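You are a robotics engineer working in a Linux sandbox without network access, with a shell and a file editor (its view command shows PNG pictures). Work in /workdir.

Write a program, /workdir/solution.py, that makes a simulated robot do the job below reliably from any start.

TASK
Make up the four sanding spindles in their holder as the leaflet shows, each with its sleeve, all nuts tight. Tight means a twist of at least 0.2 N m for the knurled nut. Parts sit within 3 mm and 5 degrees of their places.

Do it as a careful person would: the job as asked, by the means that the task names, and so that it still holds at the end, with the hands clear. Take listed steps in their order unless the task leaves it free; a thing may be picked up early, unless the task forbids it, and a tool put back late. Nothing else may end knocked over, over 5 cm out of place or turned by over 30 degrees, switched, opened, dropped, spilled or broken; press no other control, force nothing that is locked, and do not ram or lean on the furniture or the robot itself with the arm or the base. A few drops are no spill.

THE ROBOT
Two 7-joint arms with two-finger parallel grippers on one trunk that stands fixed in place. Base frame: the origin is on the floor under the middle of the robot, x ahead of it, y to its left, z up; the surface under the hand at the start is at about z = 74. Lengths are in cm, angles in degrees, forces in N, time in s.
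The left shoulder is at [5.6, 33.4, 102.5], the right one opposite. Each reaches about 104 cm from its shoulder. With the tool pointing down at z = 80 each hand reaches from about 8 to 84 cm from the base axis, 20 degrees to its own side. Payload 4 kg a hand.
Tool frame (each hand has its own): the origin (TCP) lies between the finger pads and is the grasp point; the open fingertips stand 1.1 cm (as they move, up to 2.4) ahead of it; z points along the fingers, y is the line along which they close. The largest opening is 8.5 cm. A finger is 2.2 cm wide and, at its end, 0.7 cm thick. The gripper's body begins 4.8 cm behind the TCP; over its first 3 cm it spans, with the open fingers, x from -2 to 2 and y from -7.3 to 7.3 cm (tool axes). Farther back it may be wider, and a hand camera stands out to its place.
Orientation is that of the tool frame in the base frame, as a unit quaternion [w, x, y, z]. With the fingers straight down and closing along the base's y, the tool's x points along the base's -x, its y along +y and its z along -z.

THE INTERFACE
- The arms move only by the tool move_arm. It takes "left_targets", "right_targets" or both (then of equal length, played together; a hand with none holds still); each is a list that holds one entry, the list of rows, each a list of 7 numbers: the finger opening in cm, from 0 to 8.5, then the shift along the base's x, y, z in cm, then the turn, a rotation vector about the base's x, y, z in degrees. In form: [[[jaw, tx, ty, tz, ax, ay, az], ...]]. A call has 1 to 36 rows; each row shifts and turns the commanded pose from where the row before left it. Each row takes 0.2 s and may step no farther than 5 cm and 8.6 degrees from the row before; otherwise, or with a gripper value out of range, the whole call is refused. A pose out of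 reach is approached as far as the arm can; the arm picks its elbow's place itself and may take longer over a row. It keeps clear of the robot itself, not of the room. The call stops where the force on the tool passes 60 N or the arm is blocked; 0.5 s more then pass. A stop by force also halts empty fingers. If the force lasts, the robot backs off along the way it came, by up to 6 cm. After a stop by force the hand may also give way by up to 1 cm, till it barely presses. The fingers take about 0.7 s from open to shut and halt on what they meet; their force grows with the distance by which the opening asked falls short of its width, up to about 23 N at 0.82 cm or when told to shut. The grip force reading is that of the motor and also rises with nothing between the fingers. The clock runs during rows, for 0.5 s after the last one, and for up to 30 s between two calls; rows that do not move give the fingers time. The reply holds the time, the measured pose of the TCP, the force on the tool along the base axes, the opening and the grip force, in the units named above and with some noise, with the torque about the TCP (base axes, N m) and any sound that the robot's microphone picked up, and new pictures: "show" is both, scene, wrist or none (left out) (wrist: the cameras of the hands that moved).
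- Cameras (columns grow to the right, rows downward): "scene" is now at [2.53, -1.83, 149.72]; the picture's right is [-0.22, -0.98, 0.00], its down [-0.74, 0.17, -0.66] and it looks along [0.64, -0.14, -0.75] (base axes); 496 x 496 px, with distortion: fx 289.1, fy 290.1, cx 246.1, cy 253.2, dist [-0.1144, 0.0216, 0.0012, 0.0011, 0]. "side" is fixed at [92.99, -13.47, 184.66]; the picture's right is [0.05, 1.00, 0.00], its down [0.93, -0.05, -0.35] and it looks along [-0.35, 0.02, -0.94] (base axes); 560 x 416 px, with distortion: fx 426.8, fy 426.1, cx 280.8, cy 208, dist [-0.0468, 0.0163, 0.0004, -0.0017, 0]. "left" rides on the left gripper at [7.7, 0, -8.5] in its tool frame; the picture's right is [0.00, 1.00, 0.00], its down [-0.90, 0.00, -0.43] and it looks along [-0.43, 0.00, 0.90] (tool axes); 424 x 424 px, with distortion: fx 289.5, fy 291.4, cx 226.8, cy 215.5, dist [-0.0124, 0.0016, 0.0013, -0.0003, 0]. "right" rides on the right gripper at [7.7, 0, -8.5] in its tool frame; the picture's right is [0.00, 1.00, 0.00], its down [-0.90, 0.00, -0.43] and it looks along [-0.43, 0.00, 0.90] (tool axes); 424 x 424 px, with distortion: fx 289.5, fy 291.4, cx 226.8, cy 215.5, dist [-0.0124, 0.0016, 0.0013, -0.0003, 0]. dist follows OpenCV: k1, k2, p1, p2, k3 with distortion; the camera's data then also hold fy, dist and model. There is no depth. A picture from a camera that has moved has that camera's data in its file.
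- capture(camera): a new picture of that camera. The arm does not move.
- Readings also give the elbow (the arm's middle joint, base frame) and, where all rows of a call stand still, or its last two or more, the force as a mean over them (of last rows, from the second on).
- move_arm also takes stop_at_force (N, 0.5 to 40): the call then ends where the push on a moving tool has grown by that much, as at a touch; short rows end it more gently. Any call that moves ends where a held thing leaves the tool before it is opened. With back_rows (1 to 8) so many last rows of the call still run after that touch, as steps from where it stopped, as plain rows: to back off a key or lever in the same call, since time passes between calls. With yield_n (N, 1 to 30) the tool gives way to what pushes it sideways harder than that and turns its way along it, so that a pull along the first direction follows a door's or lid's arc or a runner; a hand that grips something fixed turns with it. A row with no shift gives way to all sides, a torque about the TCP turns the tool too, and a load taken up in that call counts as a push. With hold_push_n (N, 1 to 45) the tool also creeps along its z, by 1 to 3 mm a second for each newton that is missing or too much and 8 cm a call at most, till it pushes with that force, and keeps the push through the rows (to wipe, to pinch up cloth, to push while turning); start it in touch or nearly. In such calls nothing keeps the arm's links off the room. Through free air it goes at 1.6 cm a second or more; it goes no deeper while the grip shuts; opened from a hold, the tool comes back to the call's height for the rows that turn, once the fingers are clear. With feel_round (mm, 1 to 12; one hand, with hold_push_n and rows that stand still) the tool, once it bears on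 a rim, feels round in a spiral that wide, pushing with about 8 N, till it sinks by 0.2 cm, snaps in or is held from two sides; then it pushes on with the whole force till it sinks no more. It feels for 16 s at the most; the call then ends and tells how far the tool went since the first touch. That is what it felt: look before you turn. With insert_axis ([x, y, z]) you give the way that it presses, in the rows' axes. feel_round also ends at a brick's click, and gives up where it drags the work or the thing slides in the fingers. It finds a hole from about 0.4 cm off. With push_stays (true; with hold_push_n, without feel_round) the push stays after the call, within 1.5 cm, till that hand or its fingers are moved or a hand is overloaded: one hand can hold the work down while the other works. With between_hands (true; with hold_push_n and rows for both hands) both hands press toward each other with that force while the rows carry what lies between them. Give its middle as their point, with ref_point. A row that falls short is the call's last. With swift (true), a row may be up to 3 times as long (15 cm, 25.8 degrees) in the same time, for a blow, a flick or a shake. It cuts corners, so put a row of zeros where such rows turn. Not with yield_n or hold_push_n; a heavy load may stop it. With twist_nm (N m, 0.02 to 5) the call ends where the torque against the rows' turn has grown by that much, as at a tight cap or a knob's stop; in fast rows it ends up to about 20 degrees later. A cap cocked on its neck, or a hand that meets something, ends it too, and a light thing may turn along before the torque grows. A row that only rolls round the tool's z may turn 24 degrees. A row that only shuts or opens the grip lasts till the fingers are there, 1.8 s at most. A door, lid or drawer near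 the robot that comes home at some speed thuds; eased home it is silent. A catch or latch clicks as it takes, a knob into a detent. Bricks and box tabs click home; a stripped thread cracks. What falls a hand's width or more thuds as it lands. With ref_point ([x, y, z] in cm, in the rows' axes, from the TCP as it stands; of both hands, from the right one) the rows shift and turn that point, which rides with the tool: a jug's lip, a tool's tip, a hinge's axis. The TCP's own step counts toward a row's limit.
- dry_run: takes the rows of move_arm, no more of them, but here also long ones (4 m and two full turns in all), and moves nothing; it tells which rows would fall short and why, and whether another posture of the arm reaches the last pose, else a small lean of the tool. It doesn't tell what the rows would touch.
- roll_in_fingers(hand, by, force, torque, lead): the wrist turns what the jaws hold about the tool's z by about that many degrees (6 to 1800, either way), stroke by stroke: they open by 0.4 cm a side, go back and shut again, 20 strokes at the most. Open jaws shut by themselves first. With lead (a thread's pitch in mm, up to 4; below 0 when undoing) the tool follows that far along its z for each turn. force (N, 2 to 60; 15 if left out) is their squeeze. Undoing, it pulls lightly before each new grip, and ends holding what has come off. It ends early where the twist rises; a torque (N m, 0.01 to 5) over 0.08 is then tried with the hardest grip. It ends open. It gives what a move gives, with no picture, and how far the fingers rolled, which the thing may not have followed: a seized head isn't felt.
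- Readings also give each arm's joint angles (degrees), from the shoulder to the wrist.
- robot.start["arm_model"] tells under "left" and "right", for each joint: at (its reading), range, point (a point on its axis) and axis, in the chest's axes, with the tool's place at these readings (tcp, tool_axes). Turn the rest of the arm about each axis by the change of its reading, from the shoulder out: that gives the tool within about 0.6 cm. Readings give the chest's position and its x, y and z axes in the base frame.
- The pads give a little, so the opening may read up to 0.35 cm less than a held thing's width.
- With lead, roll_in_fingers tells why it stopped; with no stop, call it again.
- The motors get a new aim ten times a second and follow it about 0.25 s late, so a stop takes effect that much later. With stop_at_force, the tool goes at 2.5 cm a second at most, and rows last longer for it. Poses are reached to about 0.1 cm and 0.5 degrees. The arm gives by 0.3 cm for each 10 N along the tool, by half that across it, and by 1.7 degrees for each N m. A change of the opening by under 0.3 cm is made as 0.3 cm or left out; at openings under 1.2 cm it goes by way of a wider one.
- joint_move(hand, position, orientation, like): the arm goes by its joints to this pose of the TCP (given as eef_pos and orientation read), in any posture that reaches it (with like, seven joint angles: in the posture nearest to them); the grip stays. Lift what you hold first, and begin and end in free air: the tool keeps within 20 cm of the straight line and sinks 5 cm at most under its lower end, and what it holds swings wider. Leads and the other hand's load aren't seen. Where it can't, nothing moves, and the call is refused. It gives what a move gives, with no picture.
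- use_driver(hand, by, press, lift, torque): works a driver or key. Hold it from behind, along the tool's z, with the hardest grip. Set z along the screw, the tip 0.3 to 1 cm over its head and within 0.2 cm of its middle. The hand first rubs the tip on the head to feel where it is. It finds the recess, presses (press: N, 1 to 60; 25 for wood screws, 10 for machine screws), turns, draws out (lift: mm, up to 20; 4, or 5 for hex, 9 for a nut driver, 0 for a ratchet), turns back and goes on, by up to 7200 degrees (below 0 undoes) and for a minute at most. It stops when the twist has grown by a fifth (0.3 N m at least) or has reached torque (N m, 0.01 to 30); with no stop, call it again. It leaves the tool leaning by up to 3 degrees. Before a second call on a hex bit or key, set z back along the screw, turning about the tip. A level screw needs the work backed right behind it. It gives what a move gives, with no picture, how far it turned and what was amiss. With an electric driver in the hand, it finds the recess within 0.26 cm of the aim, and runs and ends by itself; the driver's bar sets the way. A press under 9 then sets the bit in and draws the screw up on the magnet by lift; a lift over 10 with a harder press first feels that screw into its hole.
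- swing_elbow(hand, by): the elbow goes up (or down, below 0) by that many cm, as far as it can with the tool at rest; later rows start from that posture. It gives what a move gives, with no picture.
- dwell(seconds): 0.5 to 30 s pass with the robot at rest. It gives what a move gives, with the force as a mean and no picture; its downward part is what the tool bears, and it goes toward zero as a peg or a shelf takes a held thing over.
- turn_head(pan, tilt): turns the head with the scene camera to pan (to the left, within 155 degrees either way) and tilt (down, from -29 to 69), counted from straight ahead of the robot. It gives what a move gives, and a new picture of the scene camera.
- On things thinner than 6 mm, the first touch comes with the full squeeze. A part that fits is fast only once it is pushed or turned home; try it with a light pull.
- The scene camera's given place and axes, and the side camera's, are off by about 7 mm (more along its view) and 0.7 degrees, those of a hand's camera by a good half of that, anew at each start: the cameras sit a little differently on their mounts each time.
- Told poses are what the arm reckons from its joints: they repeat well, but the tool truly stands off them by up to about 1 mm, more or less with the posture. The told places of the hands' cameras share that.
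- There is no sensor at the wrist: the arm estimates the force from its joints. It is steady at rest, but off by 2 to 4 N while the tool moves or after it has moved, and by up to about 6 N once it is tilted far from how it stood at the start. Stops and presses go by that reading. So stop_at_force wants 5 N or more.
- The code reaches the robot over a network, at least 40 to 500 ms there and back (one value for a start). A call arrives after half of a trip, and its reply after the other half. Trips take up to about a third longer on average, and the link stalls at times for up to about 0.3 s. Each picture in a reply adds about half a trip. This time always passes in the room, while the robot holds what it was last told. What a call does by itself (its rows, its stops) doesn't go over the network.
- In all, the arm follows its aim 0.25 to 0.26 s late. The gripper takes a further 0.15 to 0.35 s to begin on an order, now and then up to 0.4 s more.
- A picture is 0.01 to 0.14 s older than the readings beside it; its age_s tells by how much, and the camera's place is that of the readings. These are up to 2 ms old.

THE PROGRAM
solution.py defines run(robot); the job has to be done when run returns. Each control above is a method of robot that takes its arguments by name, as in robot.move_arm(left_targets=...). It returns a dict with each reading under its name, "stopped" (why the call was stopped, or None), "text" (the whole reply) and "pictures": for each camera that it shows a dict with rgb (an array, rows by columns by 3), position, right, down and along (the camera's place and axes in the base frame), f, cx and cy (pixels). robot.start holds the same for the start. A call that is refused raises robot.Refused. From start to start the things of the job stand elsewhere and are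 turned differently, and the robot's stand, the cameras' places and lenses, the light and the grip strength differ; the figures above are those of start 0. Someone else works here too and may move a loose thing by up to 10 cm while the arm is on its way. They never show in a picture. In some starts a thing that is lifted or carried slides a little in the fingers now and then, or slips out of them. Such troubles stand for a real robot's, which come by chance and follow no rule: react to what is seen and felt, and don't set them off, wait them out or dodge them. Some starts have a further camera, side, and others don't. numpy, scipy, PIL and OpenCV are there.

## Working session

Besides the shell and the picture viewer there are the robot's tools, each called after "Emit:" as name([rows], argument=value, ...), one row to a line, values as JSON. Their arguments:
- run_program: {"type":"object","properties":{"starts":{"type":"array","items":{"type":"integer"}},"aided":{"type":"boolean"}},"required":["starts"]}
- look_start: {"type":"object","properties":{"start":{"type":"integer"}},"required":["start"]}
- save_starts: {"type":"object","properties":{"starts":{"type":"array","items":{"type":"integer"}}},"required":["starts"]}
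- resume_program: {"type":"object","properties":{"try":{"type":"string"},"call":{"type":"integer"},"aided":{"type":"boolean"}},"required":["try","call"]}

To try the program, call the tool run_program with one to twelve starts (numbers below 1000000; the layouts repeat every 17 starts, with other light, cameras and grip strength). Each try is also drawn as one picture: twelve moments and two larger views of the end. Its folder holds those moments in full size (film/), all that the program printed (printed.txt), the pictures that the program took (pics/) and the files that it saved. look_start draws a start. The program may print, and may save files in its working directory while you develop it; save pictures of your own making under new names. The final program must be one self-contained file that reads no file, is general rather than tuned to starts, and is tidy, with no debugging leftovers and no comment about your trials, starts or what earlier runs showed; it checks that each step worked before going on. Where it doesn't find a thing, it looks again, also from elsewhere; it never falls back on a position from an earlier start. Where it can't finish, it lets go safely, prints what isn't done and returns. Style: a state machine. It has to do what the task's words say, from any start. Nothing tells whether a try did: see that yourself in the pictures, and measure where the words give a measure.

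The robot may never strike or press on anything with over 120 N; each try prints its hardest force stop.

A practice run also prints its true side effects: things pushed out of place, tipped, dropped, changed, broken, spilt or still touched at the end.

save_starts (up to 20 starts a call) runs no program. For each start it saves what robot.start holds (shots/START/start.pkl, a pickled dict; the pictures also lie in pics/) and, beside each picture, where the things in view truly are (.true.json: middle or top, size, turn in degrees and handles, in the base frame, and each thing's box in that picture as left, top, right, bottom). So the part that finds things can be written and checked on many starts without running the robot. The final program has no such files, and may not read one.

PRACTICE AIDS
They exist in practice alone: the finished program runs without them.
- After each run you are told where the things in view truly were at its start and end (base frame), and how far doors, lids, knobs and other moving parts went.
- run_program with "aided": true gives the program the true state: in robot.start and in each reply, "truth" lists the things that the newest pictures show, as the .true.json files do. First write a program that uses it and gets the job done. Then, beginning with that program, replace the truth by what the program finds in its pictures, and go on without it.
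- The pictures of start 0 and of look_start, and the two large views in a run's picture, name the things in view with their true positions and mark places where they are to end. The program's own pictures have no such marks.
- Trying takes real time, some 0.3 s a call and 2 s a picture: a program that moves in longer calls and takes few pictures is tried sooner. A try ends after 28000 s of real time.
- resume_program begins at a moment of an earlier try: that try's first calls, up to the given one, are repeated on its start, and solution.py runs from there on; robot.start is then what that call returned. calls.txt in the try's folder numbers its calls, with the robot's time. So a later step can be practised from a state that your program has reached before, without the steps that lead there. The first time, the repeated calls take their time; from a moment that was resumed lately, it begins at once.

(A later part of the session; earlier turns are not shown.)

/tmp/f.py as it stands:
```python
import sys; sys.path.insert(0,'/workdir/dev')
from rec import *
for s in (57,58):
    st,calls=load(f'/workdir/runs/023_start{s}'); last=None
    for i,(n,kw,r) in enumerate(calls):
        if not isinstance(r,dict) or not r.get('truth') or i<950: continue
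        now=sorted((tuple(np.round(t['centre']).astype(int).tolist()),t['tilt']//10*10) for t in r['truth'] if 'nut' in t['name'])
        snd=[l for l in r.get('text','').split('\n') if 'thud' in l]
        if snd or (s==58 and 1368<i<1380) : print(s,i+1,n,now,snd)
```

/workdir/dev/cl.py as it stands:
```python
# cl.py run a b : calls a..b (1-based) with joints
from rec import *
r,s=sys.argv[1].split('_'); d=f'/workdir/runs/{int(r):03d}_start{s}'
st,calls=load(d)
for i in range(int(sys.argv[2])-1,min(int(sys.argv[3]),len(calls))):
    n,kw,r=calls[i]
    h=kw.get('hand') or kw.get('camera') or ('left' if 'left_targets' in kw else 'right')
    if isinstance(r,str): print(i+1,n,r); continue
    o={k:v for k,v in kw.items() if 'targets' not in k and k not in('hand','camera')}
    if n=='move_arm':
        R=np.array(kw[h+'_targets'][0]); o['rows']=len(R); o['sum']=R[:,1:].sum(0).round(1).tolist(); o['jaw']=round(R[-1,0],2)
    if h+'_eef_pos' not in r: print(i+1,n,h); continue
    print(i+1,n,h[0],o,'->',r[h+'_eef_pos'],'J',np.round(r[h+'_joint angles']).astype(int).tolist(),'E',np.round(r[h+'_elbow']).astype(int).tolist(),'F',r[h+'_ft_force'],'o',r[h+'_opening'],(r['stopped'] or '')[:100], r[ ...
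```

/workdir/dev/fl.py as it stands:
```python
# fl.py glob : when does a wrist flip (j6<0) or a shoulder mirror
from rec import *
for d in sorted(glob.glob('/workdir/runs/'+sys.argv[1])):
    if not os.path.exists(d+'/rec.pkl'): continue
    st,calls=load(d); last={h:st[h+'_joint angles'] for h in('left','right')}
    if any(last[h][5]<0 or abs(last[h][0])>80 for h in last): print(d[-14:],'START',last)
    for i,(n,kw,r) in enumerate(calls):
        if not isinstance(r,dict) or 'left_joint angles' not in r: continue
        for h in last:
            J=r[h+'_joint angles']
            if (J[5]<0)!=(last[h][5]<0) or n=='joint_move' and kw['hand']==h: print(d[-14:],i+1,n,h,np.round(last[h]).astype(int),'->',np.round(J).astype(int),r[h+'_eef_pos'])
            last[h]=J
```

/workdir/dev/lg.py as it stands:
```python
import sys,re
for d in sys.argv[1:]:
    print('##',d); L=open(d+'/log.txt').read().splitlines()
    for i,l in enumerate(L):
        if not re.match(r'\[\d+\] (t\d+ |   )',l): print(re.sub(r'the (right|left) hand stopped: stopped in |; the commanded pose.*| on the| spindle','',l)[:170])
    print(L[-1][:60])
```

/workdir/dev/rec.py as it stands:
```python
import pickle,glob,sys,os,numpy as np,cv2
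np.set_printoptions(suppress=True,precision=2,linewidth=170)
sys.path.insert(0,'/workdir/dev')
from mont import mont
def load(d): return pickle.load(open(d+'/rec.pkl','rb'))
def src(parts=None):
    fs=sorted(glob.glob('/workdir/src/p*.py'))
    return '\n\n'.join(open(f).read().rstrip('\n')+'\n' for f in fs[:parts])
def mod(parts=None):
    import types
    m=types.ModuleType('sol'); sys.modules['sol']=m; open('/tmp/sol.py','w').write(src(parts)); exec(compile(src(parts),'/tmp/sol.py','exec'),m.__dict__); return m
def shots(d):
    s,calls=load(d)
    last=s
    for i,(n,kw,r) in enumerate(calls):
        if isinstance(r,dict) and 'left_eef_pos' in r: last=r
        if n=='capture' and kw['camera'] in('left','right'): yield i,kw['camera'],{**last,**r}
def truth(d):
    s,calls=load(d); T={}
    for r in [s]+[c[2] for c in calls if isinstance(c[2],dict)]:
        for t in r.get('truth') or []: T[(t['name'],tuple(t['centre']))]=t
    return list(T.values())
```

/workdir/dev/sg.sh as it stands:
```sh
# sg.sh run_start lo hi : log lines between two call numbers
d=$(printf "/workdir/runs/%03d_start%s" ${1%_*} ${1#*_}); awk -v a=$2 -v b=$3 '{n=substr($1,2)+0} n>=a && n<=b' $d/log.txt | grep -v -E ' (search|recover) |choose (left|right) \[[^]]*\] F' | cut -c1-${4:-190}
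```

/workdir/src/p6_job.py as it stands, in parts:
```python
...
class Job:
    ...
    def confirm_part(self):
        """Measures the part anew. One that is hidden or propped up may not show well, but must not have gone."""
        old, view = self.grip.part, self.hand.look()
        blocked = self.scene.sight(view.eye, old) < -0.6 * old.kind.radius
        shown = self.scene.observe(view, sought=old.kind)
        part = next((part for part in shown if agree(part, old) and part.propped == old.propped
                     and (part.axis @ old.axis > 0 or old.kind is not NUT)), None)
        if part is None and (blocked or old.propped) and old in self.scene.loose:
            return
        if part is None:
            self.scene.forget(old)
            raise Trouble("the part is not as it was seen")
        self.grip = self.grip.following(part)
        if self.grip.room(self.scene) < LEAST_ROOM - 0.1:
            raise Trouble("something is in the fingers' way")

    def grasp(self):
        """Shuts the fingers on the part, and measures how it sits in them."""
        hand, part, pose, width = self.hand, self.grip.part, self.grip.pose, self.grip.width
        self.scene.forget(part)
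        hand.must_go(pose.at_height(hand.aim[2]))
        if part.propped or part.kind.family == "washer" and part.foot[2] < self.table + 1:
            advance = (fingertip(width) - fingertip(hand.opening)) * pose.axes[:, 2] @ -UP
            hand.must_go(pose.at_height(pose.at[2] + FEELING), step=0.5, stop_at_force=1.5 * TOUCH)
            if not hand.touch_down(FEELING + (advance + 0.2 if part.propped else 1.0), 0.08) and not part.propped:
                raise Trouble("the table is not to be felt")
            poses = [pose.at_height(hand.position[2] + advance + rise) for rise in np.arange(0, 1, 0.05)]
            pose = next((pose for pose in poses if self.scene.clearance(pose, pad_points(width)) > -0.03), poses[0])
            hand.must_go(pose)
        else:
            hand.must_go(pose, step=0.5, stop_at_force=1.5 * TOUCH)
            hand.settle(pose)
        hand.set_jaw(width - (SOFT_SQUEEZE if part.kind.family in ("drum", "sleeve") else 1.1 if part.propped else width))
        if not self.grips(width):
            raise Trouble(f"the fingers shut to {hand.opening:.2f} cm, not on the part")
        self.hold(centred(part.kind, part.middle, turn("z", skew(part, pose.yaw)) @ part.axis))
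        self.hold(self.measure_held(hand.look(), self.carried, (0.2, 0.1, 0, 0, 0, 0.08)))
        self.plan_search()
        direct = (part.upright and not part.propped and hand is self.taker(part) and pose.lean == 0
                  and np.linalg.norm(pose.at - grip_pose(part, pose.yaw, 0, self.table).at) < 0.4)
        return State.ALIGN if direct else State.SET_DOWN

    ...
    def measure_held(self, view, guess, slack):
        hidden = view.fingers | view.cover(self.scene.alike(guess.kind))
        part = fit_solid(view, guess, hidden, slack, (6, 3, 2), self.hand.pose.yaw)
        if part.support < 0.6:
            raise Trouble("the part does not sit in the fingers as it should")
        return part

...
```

Emit:
run_program(starts=[2,4,9,12], aided=true)

```text
start 2: the program ran to its end; ended at 1545 s after 942 calls; force stops 0; side effects: none; picture: runs/031_start2/film.png
truly, at the start (base frame, cm): thin sanding sleeve middle [63.2, 16.5, 76.5], turned 164.0 degrees; small sanding sleeve middle [72.0, -60.8, 76.5], turned 137.0 degrees; small rubber drum middle [61.3, -55.9, 76.5], turned -83.0 degrees; small washer middle [52.4, 21.2, 76.3], turned -98.0 degrees; medium sanding sleeve middle [34.2, -28.5, 76.5], turned 112.0 degrees; medium rubber drum middle [50.4, -61.0, 76.5], turned 3.0 degrees; medium washer middle [51.6, 15.4, 76.3], turned -98.0 degrees; large sanding sleeve middle [44.5, -19.9, 76.5], turned -70.0 degrees; large rubber drum middle [57.3, -40.5, 76.5], turned 19.0 degrees; large washer middle [53.3, 27.4, 76.3], turned -98.0 degrees; knurled nut middle [32.2, -7.1, 74.7], turned -83.0 degrees; knurled nut middle [59.2, -0.2, 74.7], turned 133.0 degrees; knurled nut middle [64.6, -1.2, 74.7], turned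 114.0 degrees; knurled nut middle [33.0, 12.8, 74.7], turned 23.0 degrees; washer stand middle [52.1, 19.0, 75.4], turned -98.0 degrees
truly, at the end (base frame, cm): thin sanding sleeve middle [63.2, 16.5, 76.5], turned 164.0 degrees; small sanding sleeve middle [72.0, -60.8, 76.5], turned 137.0 degrees; small rubber drum middle [61.3, -55.9, 76.5], turned -83.0 degrees; small washer middle [52.8, -14.0, 82.3], turned -12.0 degrees; medium sanding sleeve middle [34.2, -28.5, 76.5], turned 112.0 degrees; medium rubber drum middle [50.4, -61.0, 76.5], turned 3.0 degrees; medium washer middle [52.8, -22.0, 82.3], turned 102.0 degrees; large sanding sleeve middle [44.5, -19.9, 76.5], turned -70.0 degrees; large rubber drum middle [57.3, -40.5, 76.5], turned 19.0 degrees; large washer middle [52.8, -30.7, 82.3], turned -13.0 degrees; knurled nut middle [32.2, -7.1, 74.7], turned -83.0 degrees; knurled nut middle [59.2, -0.2, 74.7], turned 133.0 degrees; knurled nut middle [64.6, -1.2, 74.7], turned 114.0 degrees; knurled nut middle [33.0, 12.8, 74.7], turned 23.0 degrees; washer stand middle [51.3, 18.7, 75.4], turned -99.0 degrees

start 4: the program ran to its end; ended at 1380 s after 830 calls; force stops 0; side effects: none; picture: runs/031_start4/film.png
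truly, at the start (base frame, cm): thin sanding sleeve middle [48.2, 0.6, 76.5], turned -34.0 degrees; small sanding sleeve middle [70.7, -49.3, 76.5], turned 69.0 degrees; small rubber drum middle [80.5, -59.2, 76.5], turned 99.0 degrees; small washer middle [61.3, 15.7, 76.3], turned -113.0 degrees; medium sanding sleeve middle [69.2, -28.3, 76.5], turned -70.0 degrees; medium rubber drum middle [50.7, -44.2, 76.5], turned 51.0 degrees; medium washer middle [59.0, 10.3, 76.3], turned -113.0 degrees; large sanding sleeve middle [49.0, -30.2, 76.5], turned 150.0 degrees; large rubber drum middle [39.5, -45.8, 76.5], turned -6.0 degrees; large washer middle [63.7, 21.5, 76.3], turned -113.0 degrees; knurled nut middle [51.6, -11.4, 74.7], turned 47.0 degrees; knurled nut middle [46.2, -14.7, 74.7], turned 98.0 degrees; knurled nut middle [71.4, 23.7, 74.7], turned 74.0 degrees; knurled nut middle [70.5, 10.6, 74.7], turned -86.0 degrees; washer stand middle [60.4, 13.7, 75.4], turned -113.0 degrees; leaflet middle [87.3, -24.5, 87.3], turned -98.0 degrees
truly, at the end (base frame, cm): thin sanding sleeve middle [48.2, 0.6, 76.5], turned -34.0 degrees; small sanding sleeve middle [70.7, -49.3, 76.5], turned 69.0 degrees; small rubber drum middle [80.5, -59.2, 76.5], turned 99.0 degrees; small washer middle [62.8, -19.0, 82.3], turned 17.0 degrees; medium sanding sleeve middle [69.2, -28.3, 76.5], turned -70.0 degrees; medium rubber drum middle [50.7, -44.2, 76.5], turned 51.0 degrees; medium washer middle [62.8, -26.9, 82.3], turned 106.0 degrees; large sanding sleeve middle [49.0, -30.2, 76.5], turned 150.0 degrees; large rubber drum middle [39.5, -45.8, 76.5], turned -6.0 degrees; large washer middle [62.8, -35.7, 82.2], turned 97.0 degrees; knurled nut middle [51.6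, -11.4, 74.7], turned 47.0 degrees; knurled nut middle [46.2, -14.7, 74.7], turned 98.0 degrees; knurled nut middle [71.4, 23.7, 74.7], turned 74.0 degrees; knurled nut middle [70.5, 10.6, 74.7], turned -86.0 degrees; washer stand middle [60.5, 13.1, 75.4], turned -111.0 degrees

start 9: the program ran to its end; ended at 1202 s after 751 calls; force stops 0; side effects: none; picture: runs/031_start9/film.png
truly, at the start (base frame, cm): thin sanding sleeve middle [76.2, 0.6, 76.5], turned 128.0 degrees; small sanding sleeve middle [36.9, -67.8, 76.5], turned 74.0 degrees; small rubber drum middle [67.1, -48.3, 76.5], turned 144.0 degrees; small washer middle [57.4, 7.9, 76.3], turned -112.0 degrees; medium sanding sleeve middle [75.4, -63.5, 76.5], turned 162.0 degrees; medium rubber drum middle [51.9, -57.9, 76.5], turned -42.0 degrees; medium washer middle [55.3, 2.5, 76.3], turned -112.0 degrees; large sanding sleeve middle [50.8, -41.6, 76.5], turned 9.0 degrees; large rubber drum middle [42.3, -23.6, 76.5], turned 60.0 degrees; large washer middle [59.8, 13.7, 76.3], turned -112.0 degrees; knurled nut middle [72.0, 13.7, 74.7], turned 110.0 degrees; knurled nut middle [43.5, -2.6, 74.7], turned -115.0 degrees; knurled nut middle [65.9, -17.8, 74.7], turned 4.0 degrees; knurled nut middle [39.0, 11.8, 74.7], turned 111.0 degrees; washer stand middle [56.6, 5.8, 75.4], turned -112.0 degrees; leaflet middle [84.7, -27.5, 87.3], turned -90.0 degrees
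truly, at the end (base frame, cm): thin sanding sleeve middle [76.2, 0.6, 76.5], turned 128.0 degrees; small sanding sleeve middle [36.9, -67.8, 76.5], turned 74.0 degrees; small rubber drum middle [67.1, -48.3, 76.5], turned 144.0 degrees; small washer middle [57.8, -23.9, 82.3], turned 73.0 degrees; medium sanding sleeve middle [75.4, -63.5, 76.5], turned 162.0 degrees; medium rubber drum middle [51.9, -57.9, 76.5], turned -42.0 degrees; medium washer middle [57.8, -31.9, 82.3], turned -48.0 degrees; large sanding sleeve middle [50.8, -41.6, 76.5], turned 9.0 degrees; large rubber drum middle [42.3, -23.6, 76.5], turned 60.0 degrees; large washer middle [57.8, -40.7, 82.2], turned -3.0 degrees; knurled nut middle [72.0, 13.7, 74.7], turned 110.0 degrees; knurled nut middle [43.5, -2.6, 74.7], turned -115.0 degrees; knurled nut middle [65.9, -17.8, 74.7], turned 4.0 degrees; knurled nut middle [39.0, 11.8, 74.7], turned 111.0 degrees; washer stand middle [56.3, 6.5, 75.4], turned -113.0 degrees

start 12: the program ran to its end; ended at 1157 s after 727 calls; force stops 0; side effects: none; picture: runs/031_start12/film.png
truly, at the start (base frame, cm): thin sanding sleeve middle [73.1, 1.4, 76.5], turned -75.0 degrees; small sanding sleeve middle [57.5, -75.0, 76.5], turned -177.0 degrees; small rubber drum middle [69.8, -65.2, 76.5], turned -78.0 degrees; small washer middle [66.0, 10.4, 76.3], turned -89.0 degrees; medium sanding sleeve middle [72.7, -44.6, 76.5], turned 94.0 degrees; medium rubber drum middle [48.6, -46.5, 76.5], turned 134.0 degrees; medium washer middle [66.1, 4.6, 76.3], turned -89.0 degrees; large sanding sleeve middle [73.2, -24.9, 76.5], turned -177.0 degrees; large rubber drum middle [58.3, -58.6, 76.5], turned 97.0 degrees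; large washer middle [65.9, 16.7, 76.3], turned -89.0 degrees; knurled nut middle [60.4, 8.2, 74.7], turned -179.0 degrees; knurled nut middle [74.2, -5.7, 74.7], turned 97.0 degrees; knurled nut middle [38.8, -9.7, 74.7], turned -172.0 degrees; knurled nut middle [52.2, -13.8, 74.7], turned -101.0 degrees; washer stand middle [66.0, 8.2, 75.4], turned -89.0 degrees
truly, at the end (base frame, cm): thin sanding sleeve middle [73.1, 1.4, 76.5], turned -75.0 degrees; small sanding sleeve middle [57.5, -75.0, 76.5], turned -177.0 degrees; small rubber drum middle [69.8, -65.2, 76.5], turned -78.0 degrees; small washer middle [62.8, -23.9, 82.3], turned -163.0 degrees; medium sanding sleeve middle [72.7, -44.6, 76.5], turned 94.0 degrees; medium rubber drum middle [48.6, -46.5, 76.5], turned 134.0 degrees; medium washer middle [62.8, -31.9, 82.2], turned -150.0 degrees; large sanding sleeve middle [73.2, -24.9, 76.5], turned -177.0 degrees; large rubber drum middle [58.3, -58.6, 76.5], turned 97.0 degrees; large washer middle [62.8, -40.7, 82.3], turned -106.0 degrees; knurled nut middle [60.4, 8.2, 74.7], turned -179.0 degrees; knurled nut middle [74.2, -5.7, 74.7], turned 97.0 degrees; knurled nut middle [38.8, -9.7, 74.7], turned -172.0 degrees; knurled nut middle [52.2, -13.8, 74.7], turned -101.0 degrees; washer stand middle [65.6, 8.0, 75.4], turned -88.0 degrees
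```

```bash
cd /workdir; python3 dev/lg.py runs/031* | sed -E 's/ washer (small|medium|large)//; s/DROP over \[[^]]*\] ->/DROP/; s/the part is not as it was seen/notseen/; s/the fingers shut to/shut/; s/ cm, not part//; s/the part does not sit in the fingers as it should/notsit/' | cut -c1-90 | awk '/DROP|^##/{printf "\n"} {printf "%s | ", $0}'; cd dev; python3 fl.py '031*'
```

```text
## runs/031_start12 | 
[91] small: DROP [-0.   1.1  2. ] tilt 54 | [153] small: shut 1.27 | 
[186] small: DROP [-2.3  0.5  1.1] tilt 0 | 
[216] small: DROP [3.6 2.1 0.1] tilt 180 | [238] small: shut 0.00 | [261] small: shut 0.00 | [286] small: shut 0.00 | [309] small: shut 0.00 | 
[342] small: DROP [-1.9 -0.5  1.1] tilt 180 | [382] small: notseen | 
[423] medium: DROP [-2.2  4.   1.1] tilt 0 | 
[452] medium: DROP [4.  0.  0.7] tilt 18 | 
[480] medium: DROP [ 3.3 -1.4  0.8] tilt 23 | 
[508] medium: DROP [3.5 0.9 0.8] tilt 21 | [578] large: row 4 (left hand): the held thing left the tool | 
[611] large: DROP [1.  4.2 0.8] tilt 16 | 
[641] large: DROP [-1.6 -2.9  1.1] tilt 0 | 
[669] large: DROP [-1.2  4.6  0.7] tilt 14 | [726] All fours are made up; twists felt at the nuts:  N m. | [727] t1156 finish right [ 32.99 -55.98 101.96] F[0.4, 2.6,  | 
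## runs/031_start2 | 
[87] small: DROP [ 1.3 -1.9  1.1] tilt 0 | 
[116] small: DROP [-1.6 -2.7  1.1] tilt 0 | [172] small: found no such part within reach | 
[190] medium: DROP [-0.7 -3.2  1.1] tilt 0 | [214] medium: shut 2.60 | [235] medium: shut 2.64 | 
[266] medium: DROP [-3.8 -0.8  0.8] tilt 21 | 
[300] medium: DROP [ 2.6 -3.5  0.8] tilt 24 | 
[331] medium: DROP [ 3.7 -0.2  0.7] tilt 17 | 
[408] large: DROP [ 3.1 -1.7  0.9] tilt 18 | 
[437] large: DROP [-0.2  3.4  1. ] tilt 22 | 
[468] large: DROP [ 0.4 -1.8  2.2] tilt 26 | 
[497] large: DROP [-3.9  5.3  0.7] tilt 167 | [511] large: notseen | [517] large: notseen | [533] large: notseen | [592] small: notseen | [613] small: row 6 (left hand): the force tool changed by as much as was asked | [632] small: notseen | [648] small: something is in the fingers' way | [668] small: row 6 (left hand): the force tool changed by as much as was asked | [690] small: row 6 (left hand): the force tool changed by as much as was asked | [710] small: row 6 (left hand): the force tool changed by as much as was asked | 
[774] small: DROP [-0.1 -3.   1.1] tilt 0 | [795] small: shut 1.28 | [819] small: shut 1.28 | [842] small: shut 1.28 | 
[878] small: DROP [ 0.4 -2.4  1.1] tilt 0 | [940] All fours are made up; twists felt at the nuts:  N m. | [942] t1545 finish right [ 32.98 -55.9  102.  ] F[0.6, 0.2,  | 
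## runs/031_start4 | 
[86] small: DROP [-0.9 -0.2  2.1] tilt 58 | 
[149] small: DROP [-0.3 -2.7  1.1] tilt 0 | 
[183] small: DROP [ 0.7 -0.2  2.1] tilt 65 | [210] small: notseen | [235] small: notseen | [287] small: notseen | [335] small: found no such part within reach | 
[354] medium: DROP [ 2.8 -1.   0.9] tilt 25 | [382] medium: row 2 (left hand): the held thing left the tool | 
[412] medium: DROP [-1.  -3.4  1.1] tilt 180 | 
[446] medium: DROP [-0.1  2.2  1.8] tilt 160 | 
[519] large: DROP [-1.6  4.8  0.8] tilt 17 | 
[552] large: DROP [-2.2 -3.   1.8] tilt 15 | 
[581] large: DROP [2.9 1.2 1.1] tilt 0 | 
[612] large: DROP [3.8 0.7 0.9] tilt 18 | [634] large: shut 3.80 | [675] large: notseen | 
[770] small: DROP [ 1.9 -4.1  0.7] tilt 30 | [828] All fours are made up; twists felt at the nuts:  N m. | [830] t1380 finish right [ 33.09 -55.97 101.96] F[0.2, -0.1, | 
## runs/031_start9 | 
[89] small: DROP [ 1.2 -3.5  1.1] tilt 0 | [114] small: shut 1.32 | 
[147] small: DROP [-0.3 -3.   1.1] tilt 0 | [199] small: shut 1.27 | 
[260] small: DROP [-0.9  2.9  1.1] tilt 0 | [283] small: shut 1.32 | 
[315] small: DROP [ 0.9 -0.6  2. ] tilt 48 | 
[397] medium: DROP [ 0.6 -1.8  2. ] tilt 31 | 
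[428] medium: DROP [ 2.5 -2.5  0.9] tilt 24 | [451] medium: shut 2.56 | 
[481] medium: DROP [-3.4  2.4  0.7] tilt 17 | 
[510] medium: DROP [-0.3  2.7  1.1] tilt 0 | 
[585] large: DROP [ 2.5 -3.6  0.8] tilt 16 | 
[614] large: DROP [2.2 2.4 1.1] tilt 23 | [631] large: notseen | 
[664] large: DROP [3.2 1.4 1.1] tilt 0 | 
[696] large: DROP [-0.9  3.9  1. ] tilt 21 | [750] All fours are made up; twists felt at the nuts:  N m. | [751] t1202 finish right [ 33.05 -55.98 102.  ] F[0.9, 0.8,  | ns/031_start12 535 move_arm left [ 37  26  -3 101   2  54  -2] -> [ 41  28   2 125   4 -22  -4] [50.39, -3.66, 91.03]
ns/031_start12 543 move_arm left [ 41  28   2 125   2 -22  -2] -> [ 37  26  -3 101   1  53  -1] [39.5, 5.32, 90.94]
uns/031_start2 START {'left': [131.3, -33.3, 76.5, 93.0, 32.5, 94.6, 125.5], 'right': [15.6, 20.5, -22.7, 69.7, 7.8, 91.4, 143.1]}
uns/031_start2 5 joint_move left [144  -6 129 108   5  69 -17] -> [ 17   5   4 106   0  69 -13] [37.95, 25.09, 101.97]
uns/031_start2 280 move_arm left [ 32  26  11 101  -6  54  -9] -> [ 80  25  57 142  13 -18 -39] [46.75, 14.91, 90.94]
uns/031_start2 293 move_arm left [ 74  20  45 137 -31  -9   2] -> [ 54  30  44 102 -24  58   4] [45.64, 15.29, 91.07]
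uns/031_start4 797 move_arm left [ 47  15  -4 122   3  24  -2] -> [ 53  35   4 142   4 -28  -4] [32.8, 0.47, 79.05]
uns/031_start4 802 move_arm left [ 53  40   3 142   4 -34  -4] -> [ 46  15  -5 123   4  23  -3] [32.83, 0.43, 91.02]
uns/031_start9 340 move_arm left [ 47  26  -2 101   1  53  -1] -> [ 50  29   2 123   2 -22  -2] [44.41, -11.13, 90.92]
uns/031_start9 348 move_arm left [ 49  29   1 123   1 -22  -1] -> [ 48  26  -2 100   1  54   0] [34.47, 0.18, 91.0]
```

```bash
cd /workdir; sh dev/sg.sh 31_2 774 875 | grep -E "choose|shut|grasp" | cut -c1-130; python3 dev/cl.py 31_2 789 795 | sed -E 's/J \[[^]]*\] E \[[^]]*\]//' | cut -c1-190;  python3 dev/cl.py 31_2 866 871 | sed -E 's/J \[[^]]*\] E \[[^]]*\]//' | cut -c1-190; sh dev/sg.sh 31_12 216 340 | grep -E "choose|shut|grasp" | cut -c1-130; python3 dev/cl.py 31_12 232 238 | sed -E 's/J \[[^]]*\] E \[[^]]*\]//' | cut -c1-190; sh dev/sg.sh 31_2 575 770 | grep -E "choose|shut|grasp|spindle:" | cut -c1-130; grep -m1 calibrate runs/031_start2/log.txt runs/031_start12/log.txt | cut -c1-150
```

```text
[785] t1294 choose left [52.55 18.13 74.96] w125 l0 c6.6
[795] small washer on the small spindle: the fingers shut to 1.28 cm, not on the part
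[807] t1329 choose left [52.53 18.14 74.96] w245 l0 c6.8
[819] small washer on the small spindle: the fingers shut to 1.28 cm, not on the part
[831] t1366 choose left [52.51 18.14 74.96] w75 l0 c7.0
[842] small washer on the small spindle: the fingers shut to 1.28 cm, not on the part
[856] t1407 choose left [52.23 18.35 74.96] w295 l0 c7.2
[871] t1430 grasp left [52.21 18.25 77.34] F[0.1, 0.1, 1.4] foot 1.00
789 capture left
790 move_arm l {'rows': 1, 'sum': [-0.1, 0.1, 0.0, 0.0, 0.0, -0.0], 'jaw': np.float64(4.0)} -> [52.38, 18.21, 80.27]  F [-0.1, -0.1, -1.0] o 3.96  
791 move_arm l {'stop_at_force': 9.0, 'rows': 6, 'sum': [0.0, 0.0, -2.6, -0.0, -0.0, -0.0], 'jaw': np.float64(4.0)} -> [52.32, 18.18, 77.62]  F [-0.4, -0.2, 0.5] o 3.96  
792 move_arm l {'stop_at_force': 6.0, 'rows': 11, 'sum': [0.0, 0.0, -0.8, 0.0, 0.0, 0.0], 'jaw': np.float64(4.0)} -> [52.37, 18.17, 77.17]  F [-1.4, 0.6, 1.0] o 3.96 stopped in row 11 (left 
793 move_arm l {'stop_at_force': 6.0, 'rows': 5, 'sum': [0.0, 0.0, -0.4, 0.0, 0.0, 0.0], 'jaw': np.float64(4.0)} -> [52.39, 18.18, 77.16]  F [-1.7, -0.4, 0.8] o 3.96 stopped in row 5 (left h
794 move_arm l {'rows': 1, 'sum': [0.0, 0.1, 0.2, 0.1, 0.1, -0.1], 'jaw': np.float64(4.0)} -> [52.36, 18.3, 77.38]  F [0.1, 0.6, -0.5] o 3.96  
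795 move_arm l {'rows': 1, 'sum': [0.0, 0.0, 0.0, 0.0, 0.0, 0.0], 'jaw': np.float64(1.3)} -> [52.45, 18.24, 77.64]  F [-0.5, 0.2, 0.9] o 1.28 stopped in row 1 (left hand): the held thing lef
866 move_arm l {'stop_at_force': 9.0, 'rows': 6, 'sum': [0.0, 0.0, -2.6, -0.0, -0.0, 0.0], 'jaw': np.float64(4.0)} -> [52.24, 18.29, 77.65]  F [-0.7, -2.2, -0.4] o 3.96  
867 move_arm l {'stop_at_force': 6.0, 'rows': 11, 'sum': [0.0, 0.0, -0.8, 0.0, 0.0, 0.0], 'jaw': np.float64(4.0)} -> [52.31, 18.33, 77.21]  F [-1.3, -0.1, -0.2] o 3.96 stopped in row 11 (lef
868 move_arm l {'stop_at_force': 6.0, 'rows': 6, 'sum': [0.0, 0.0, -0.4, 0.0, 0.0, 0.0], 'jaw': np.float64(4.0)} -> [52.3, 18.34, 77.2]  F [-0.8, 0.2, -0.2] o 3.96 stopped in row 5 (left han
869 move_arm l {'rows': 1, 'sum': [-0.1, -0.0, 0.1, 0.2, 0.2, 0.2], 'jaw': np.float64(4.0)} -> [52.17, 18.27, 77.28]  F [-0.4, -0.9, 0.5] o 3.96  
870 move_arm l {'rows': 1, 'sum': [0.0, 0.0, 0.0, 0.0, 0.0, 0.0], 'jaw': np.float64(1.3)} -> [52.21, 18.25, 77.34]  F [0.1, 0.1, 1.4] o 2.28  
871 capture left
[227] t362 choose left [69.45 12.38 73.99] w195 l10 c5.3
[238] small washer on the small spindle: the fingers shut to 0.00 cm, not on the part
[248] t395 choose right [69.58 13.43 73.99] w215 l20 c6.1
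[261] small washer on the small spindle: the fingers shut to 0.00 cm, not on the part
[275] t447 choose left [69.7  13.22 73.99] w195 l10 c6.6
[286] small washer on the small spindle: the fingers shut to 0.00 cm, not on the part
[296] t480 choose right [69.88 12.66 73.99] w215 l20 c7.1
[309] small washer on the small spindle: the fingers shut to 0.00 cm, not on the part
[322] t533 choose left [70.04 12.73 73.99] w25 l0 c6.8
[334] t553 grasp left [70.09 12.76 76.41] F[-0.5, -0.1, 1.3] foot -0.00
232 capture left
233 move_arm l {'rows': 1, 'sum': [-0.1, -0.0, 0.0, 0.0, 0.0, -0.0], 'jaw': np.float64(4.0)} -> [69.81, 12.32, 79.25]  F [-0.1, 0.1, 1.6] o 4.01  
234 move_arm l {'stop_at_force': 9.0, 'rows': 5, 'sum': [0.0, 0.0, -2.1, 0.0, 0.0, 0.0], 'jaw': np.float64(4.0)} -> [69.72, 12.33, 77.05]  F [1.4, 0.5, 1.7] o 4.01  
235 move_arm l {'stop_at_force': 6.0, 'rows': 19, 'sum': [0.0, 0.0, -1.5, 0.0, 0.0, 0.0], 'jaw': np.float64(4.0)} -> [69.76, 12.34, 76.43]  F [0.5, 2.5, 3.8] o 4.01 stopped in row 13 (left h
236 move_arm l {'stop_at_force': 6.0, 'rows': 11, 'sum': [0.0, 0.0, -0.8, 0.0, 0.0, 0.0], 'jaw': np.float64(4.0)} -> [69.74, 12.34, 76.43]  F [0.6, 2.3, 3.6] o 4.01 stopped in row 6 (left ha
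237 move_arm l {'rows': 1, 'sum': [0.0, 0.0, 0.1, 0.1, -0.2, -0.0], 'jaw': np.float64(4.0)} -> [69.76, 12.3, 76.5]  F [1.0, 2.0, 1.8] o 4.01  
238 move_arm l {'rows': 1, 'sum': [0.0, 0.0, 0.0, 0.0, 0.0, 0.0], 'jaw': np.float64(0.0)} -> [69.83, 12.23, 76.83]  F [-0.4, 0.1, 4.1] o 0.0  
[580] t927 grasp right [38.93 -0.23 76.13] F[-0.9, 0.5, 1.7] foot 0.00
[589] t944 choose left [51.51 18.55 76.16] w165 l0 c3.5
[592] small washer on the small spindle: the part is not as it was seen
[604] t966 choose left [51.18 18.5  75.04] w25 l0 c7.5
[613] small washer on the small spindle: the left hand stopped: stopped in row 6 (left hand): the force on the tool changed by as 
[627] t1009 choose left [51.19 18.51 74.98] w215 l0 c8.1
[632] small washer on the small spindle: the part is not as it was seen
[643] t1039 choose left [51.21 18.48 75.16] w185 l0 c9.8
[648] small washer on the small spindle: something is in the fingers' way
[659] t1068 choose left [51.16 18.51 75.11] w33 l0 c8.6
[668] small washer on the small spindle: the left hand stopped: stopped in row 6 (left hand): the force on the tool changed by as 
[683] t1108 choose left [51.17 18.49 75.16] w219 l0 c11.4
[690] small washer on the small spindle: the left hand stopped: stopped in row 6 (left hand): the force on the tool changed by as 
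[701] t1135 choose left [51.2  18.44 75.11] w35 l0 c10.5
[710] small washer on the small spindle: the left hand stopped: stopped in row 6 (left hand): the force on the tool changed by as 
[755] t1248 choose left [51.21 18.39 74.96] w115 l0 c6.7
[767] t1268 grasp left [51.15 18.41 77.34] F[1.1, -0.1, 2.0] foot 1.00
runs/031_start2/log.txt:[67] t120 calibrate Frame(origin=array([52.88, -7.01, 73.96]), yaw=np.float64(-90.13523504605968)) r[52.81 -7.04] r[ 52.81 -14
runs/031_start12/log.txt:[69] t116 calibrate Frame(origin=array([ 62.79, -16.96,  73.99]), yaw=np.float64(-89.99081927293828)) r[ 62.76 -16.94] r[ 62.
```

```bash
cd /workdir; ls; wc -l src/*.py; cat dev/build.sh; cp -r src dev/src_v31
```

```text
dev
pics
runs
shots
solution.py
src
start0
  243 src/p0_model.py
  188 src/p1_view.py
  347 src/p2_find.py
  191 src/p3_hand.py
  131 src/p4_scene.py
  155 src/p5_plan.py
  572 src/p6_job.py
 1827 total
cd /workdir; (python3 -c "import sys; sys.path.insert(0,'dev'); from rec import *; print(src(),end='')"; for f in "$@"; do cat dev/$f.py; done) > solution.py; python3 -m pyflakes solution.py 2>/dev/null; python3 -c "import solution"; wc -l solution.py
```

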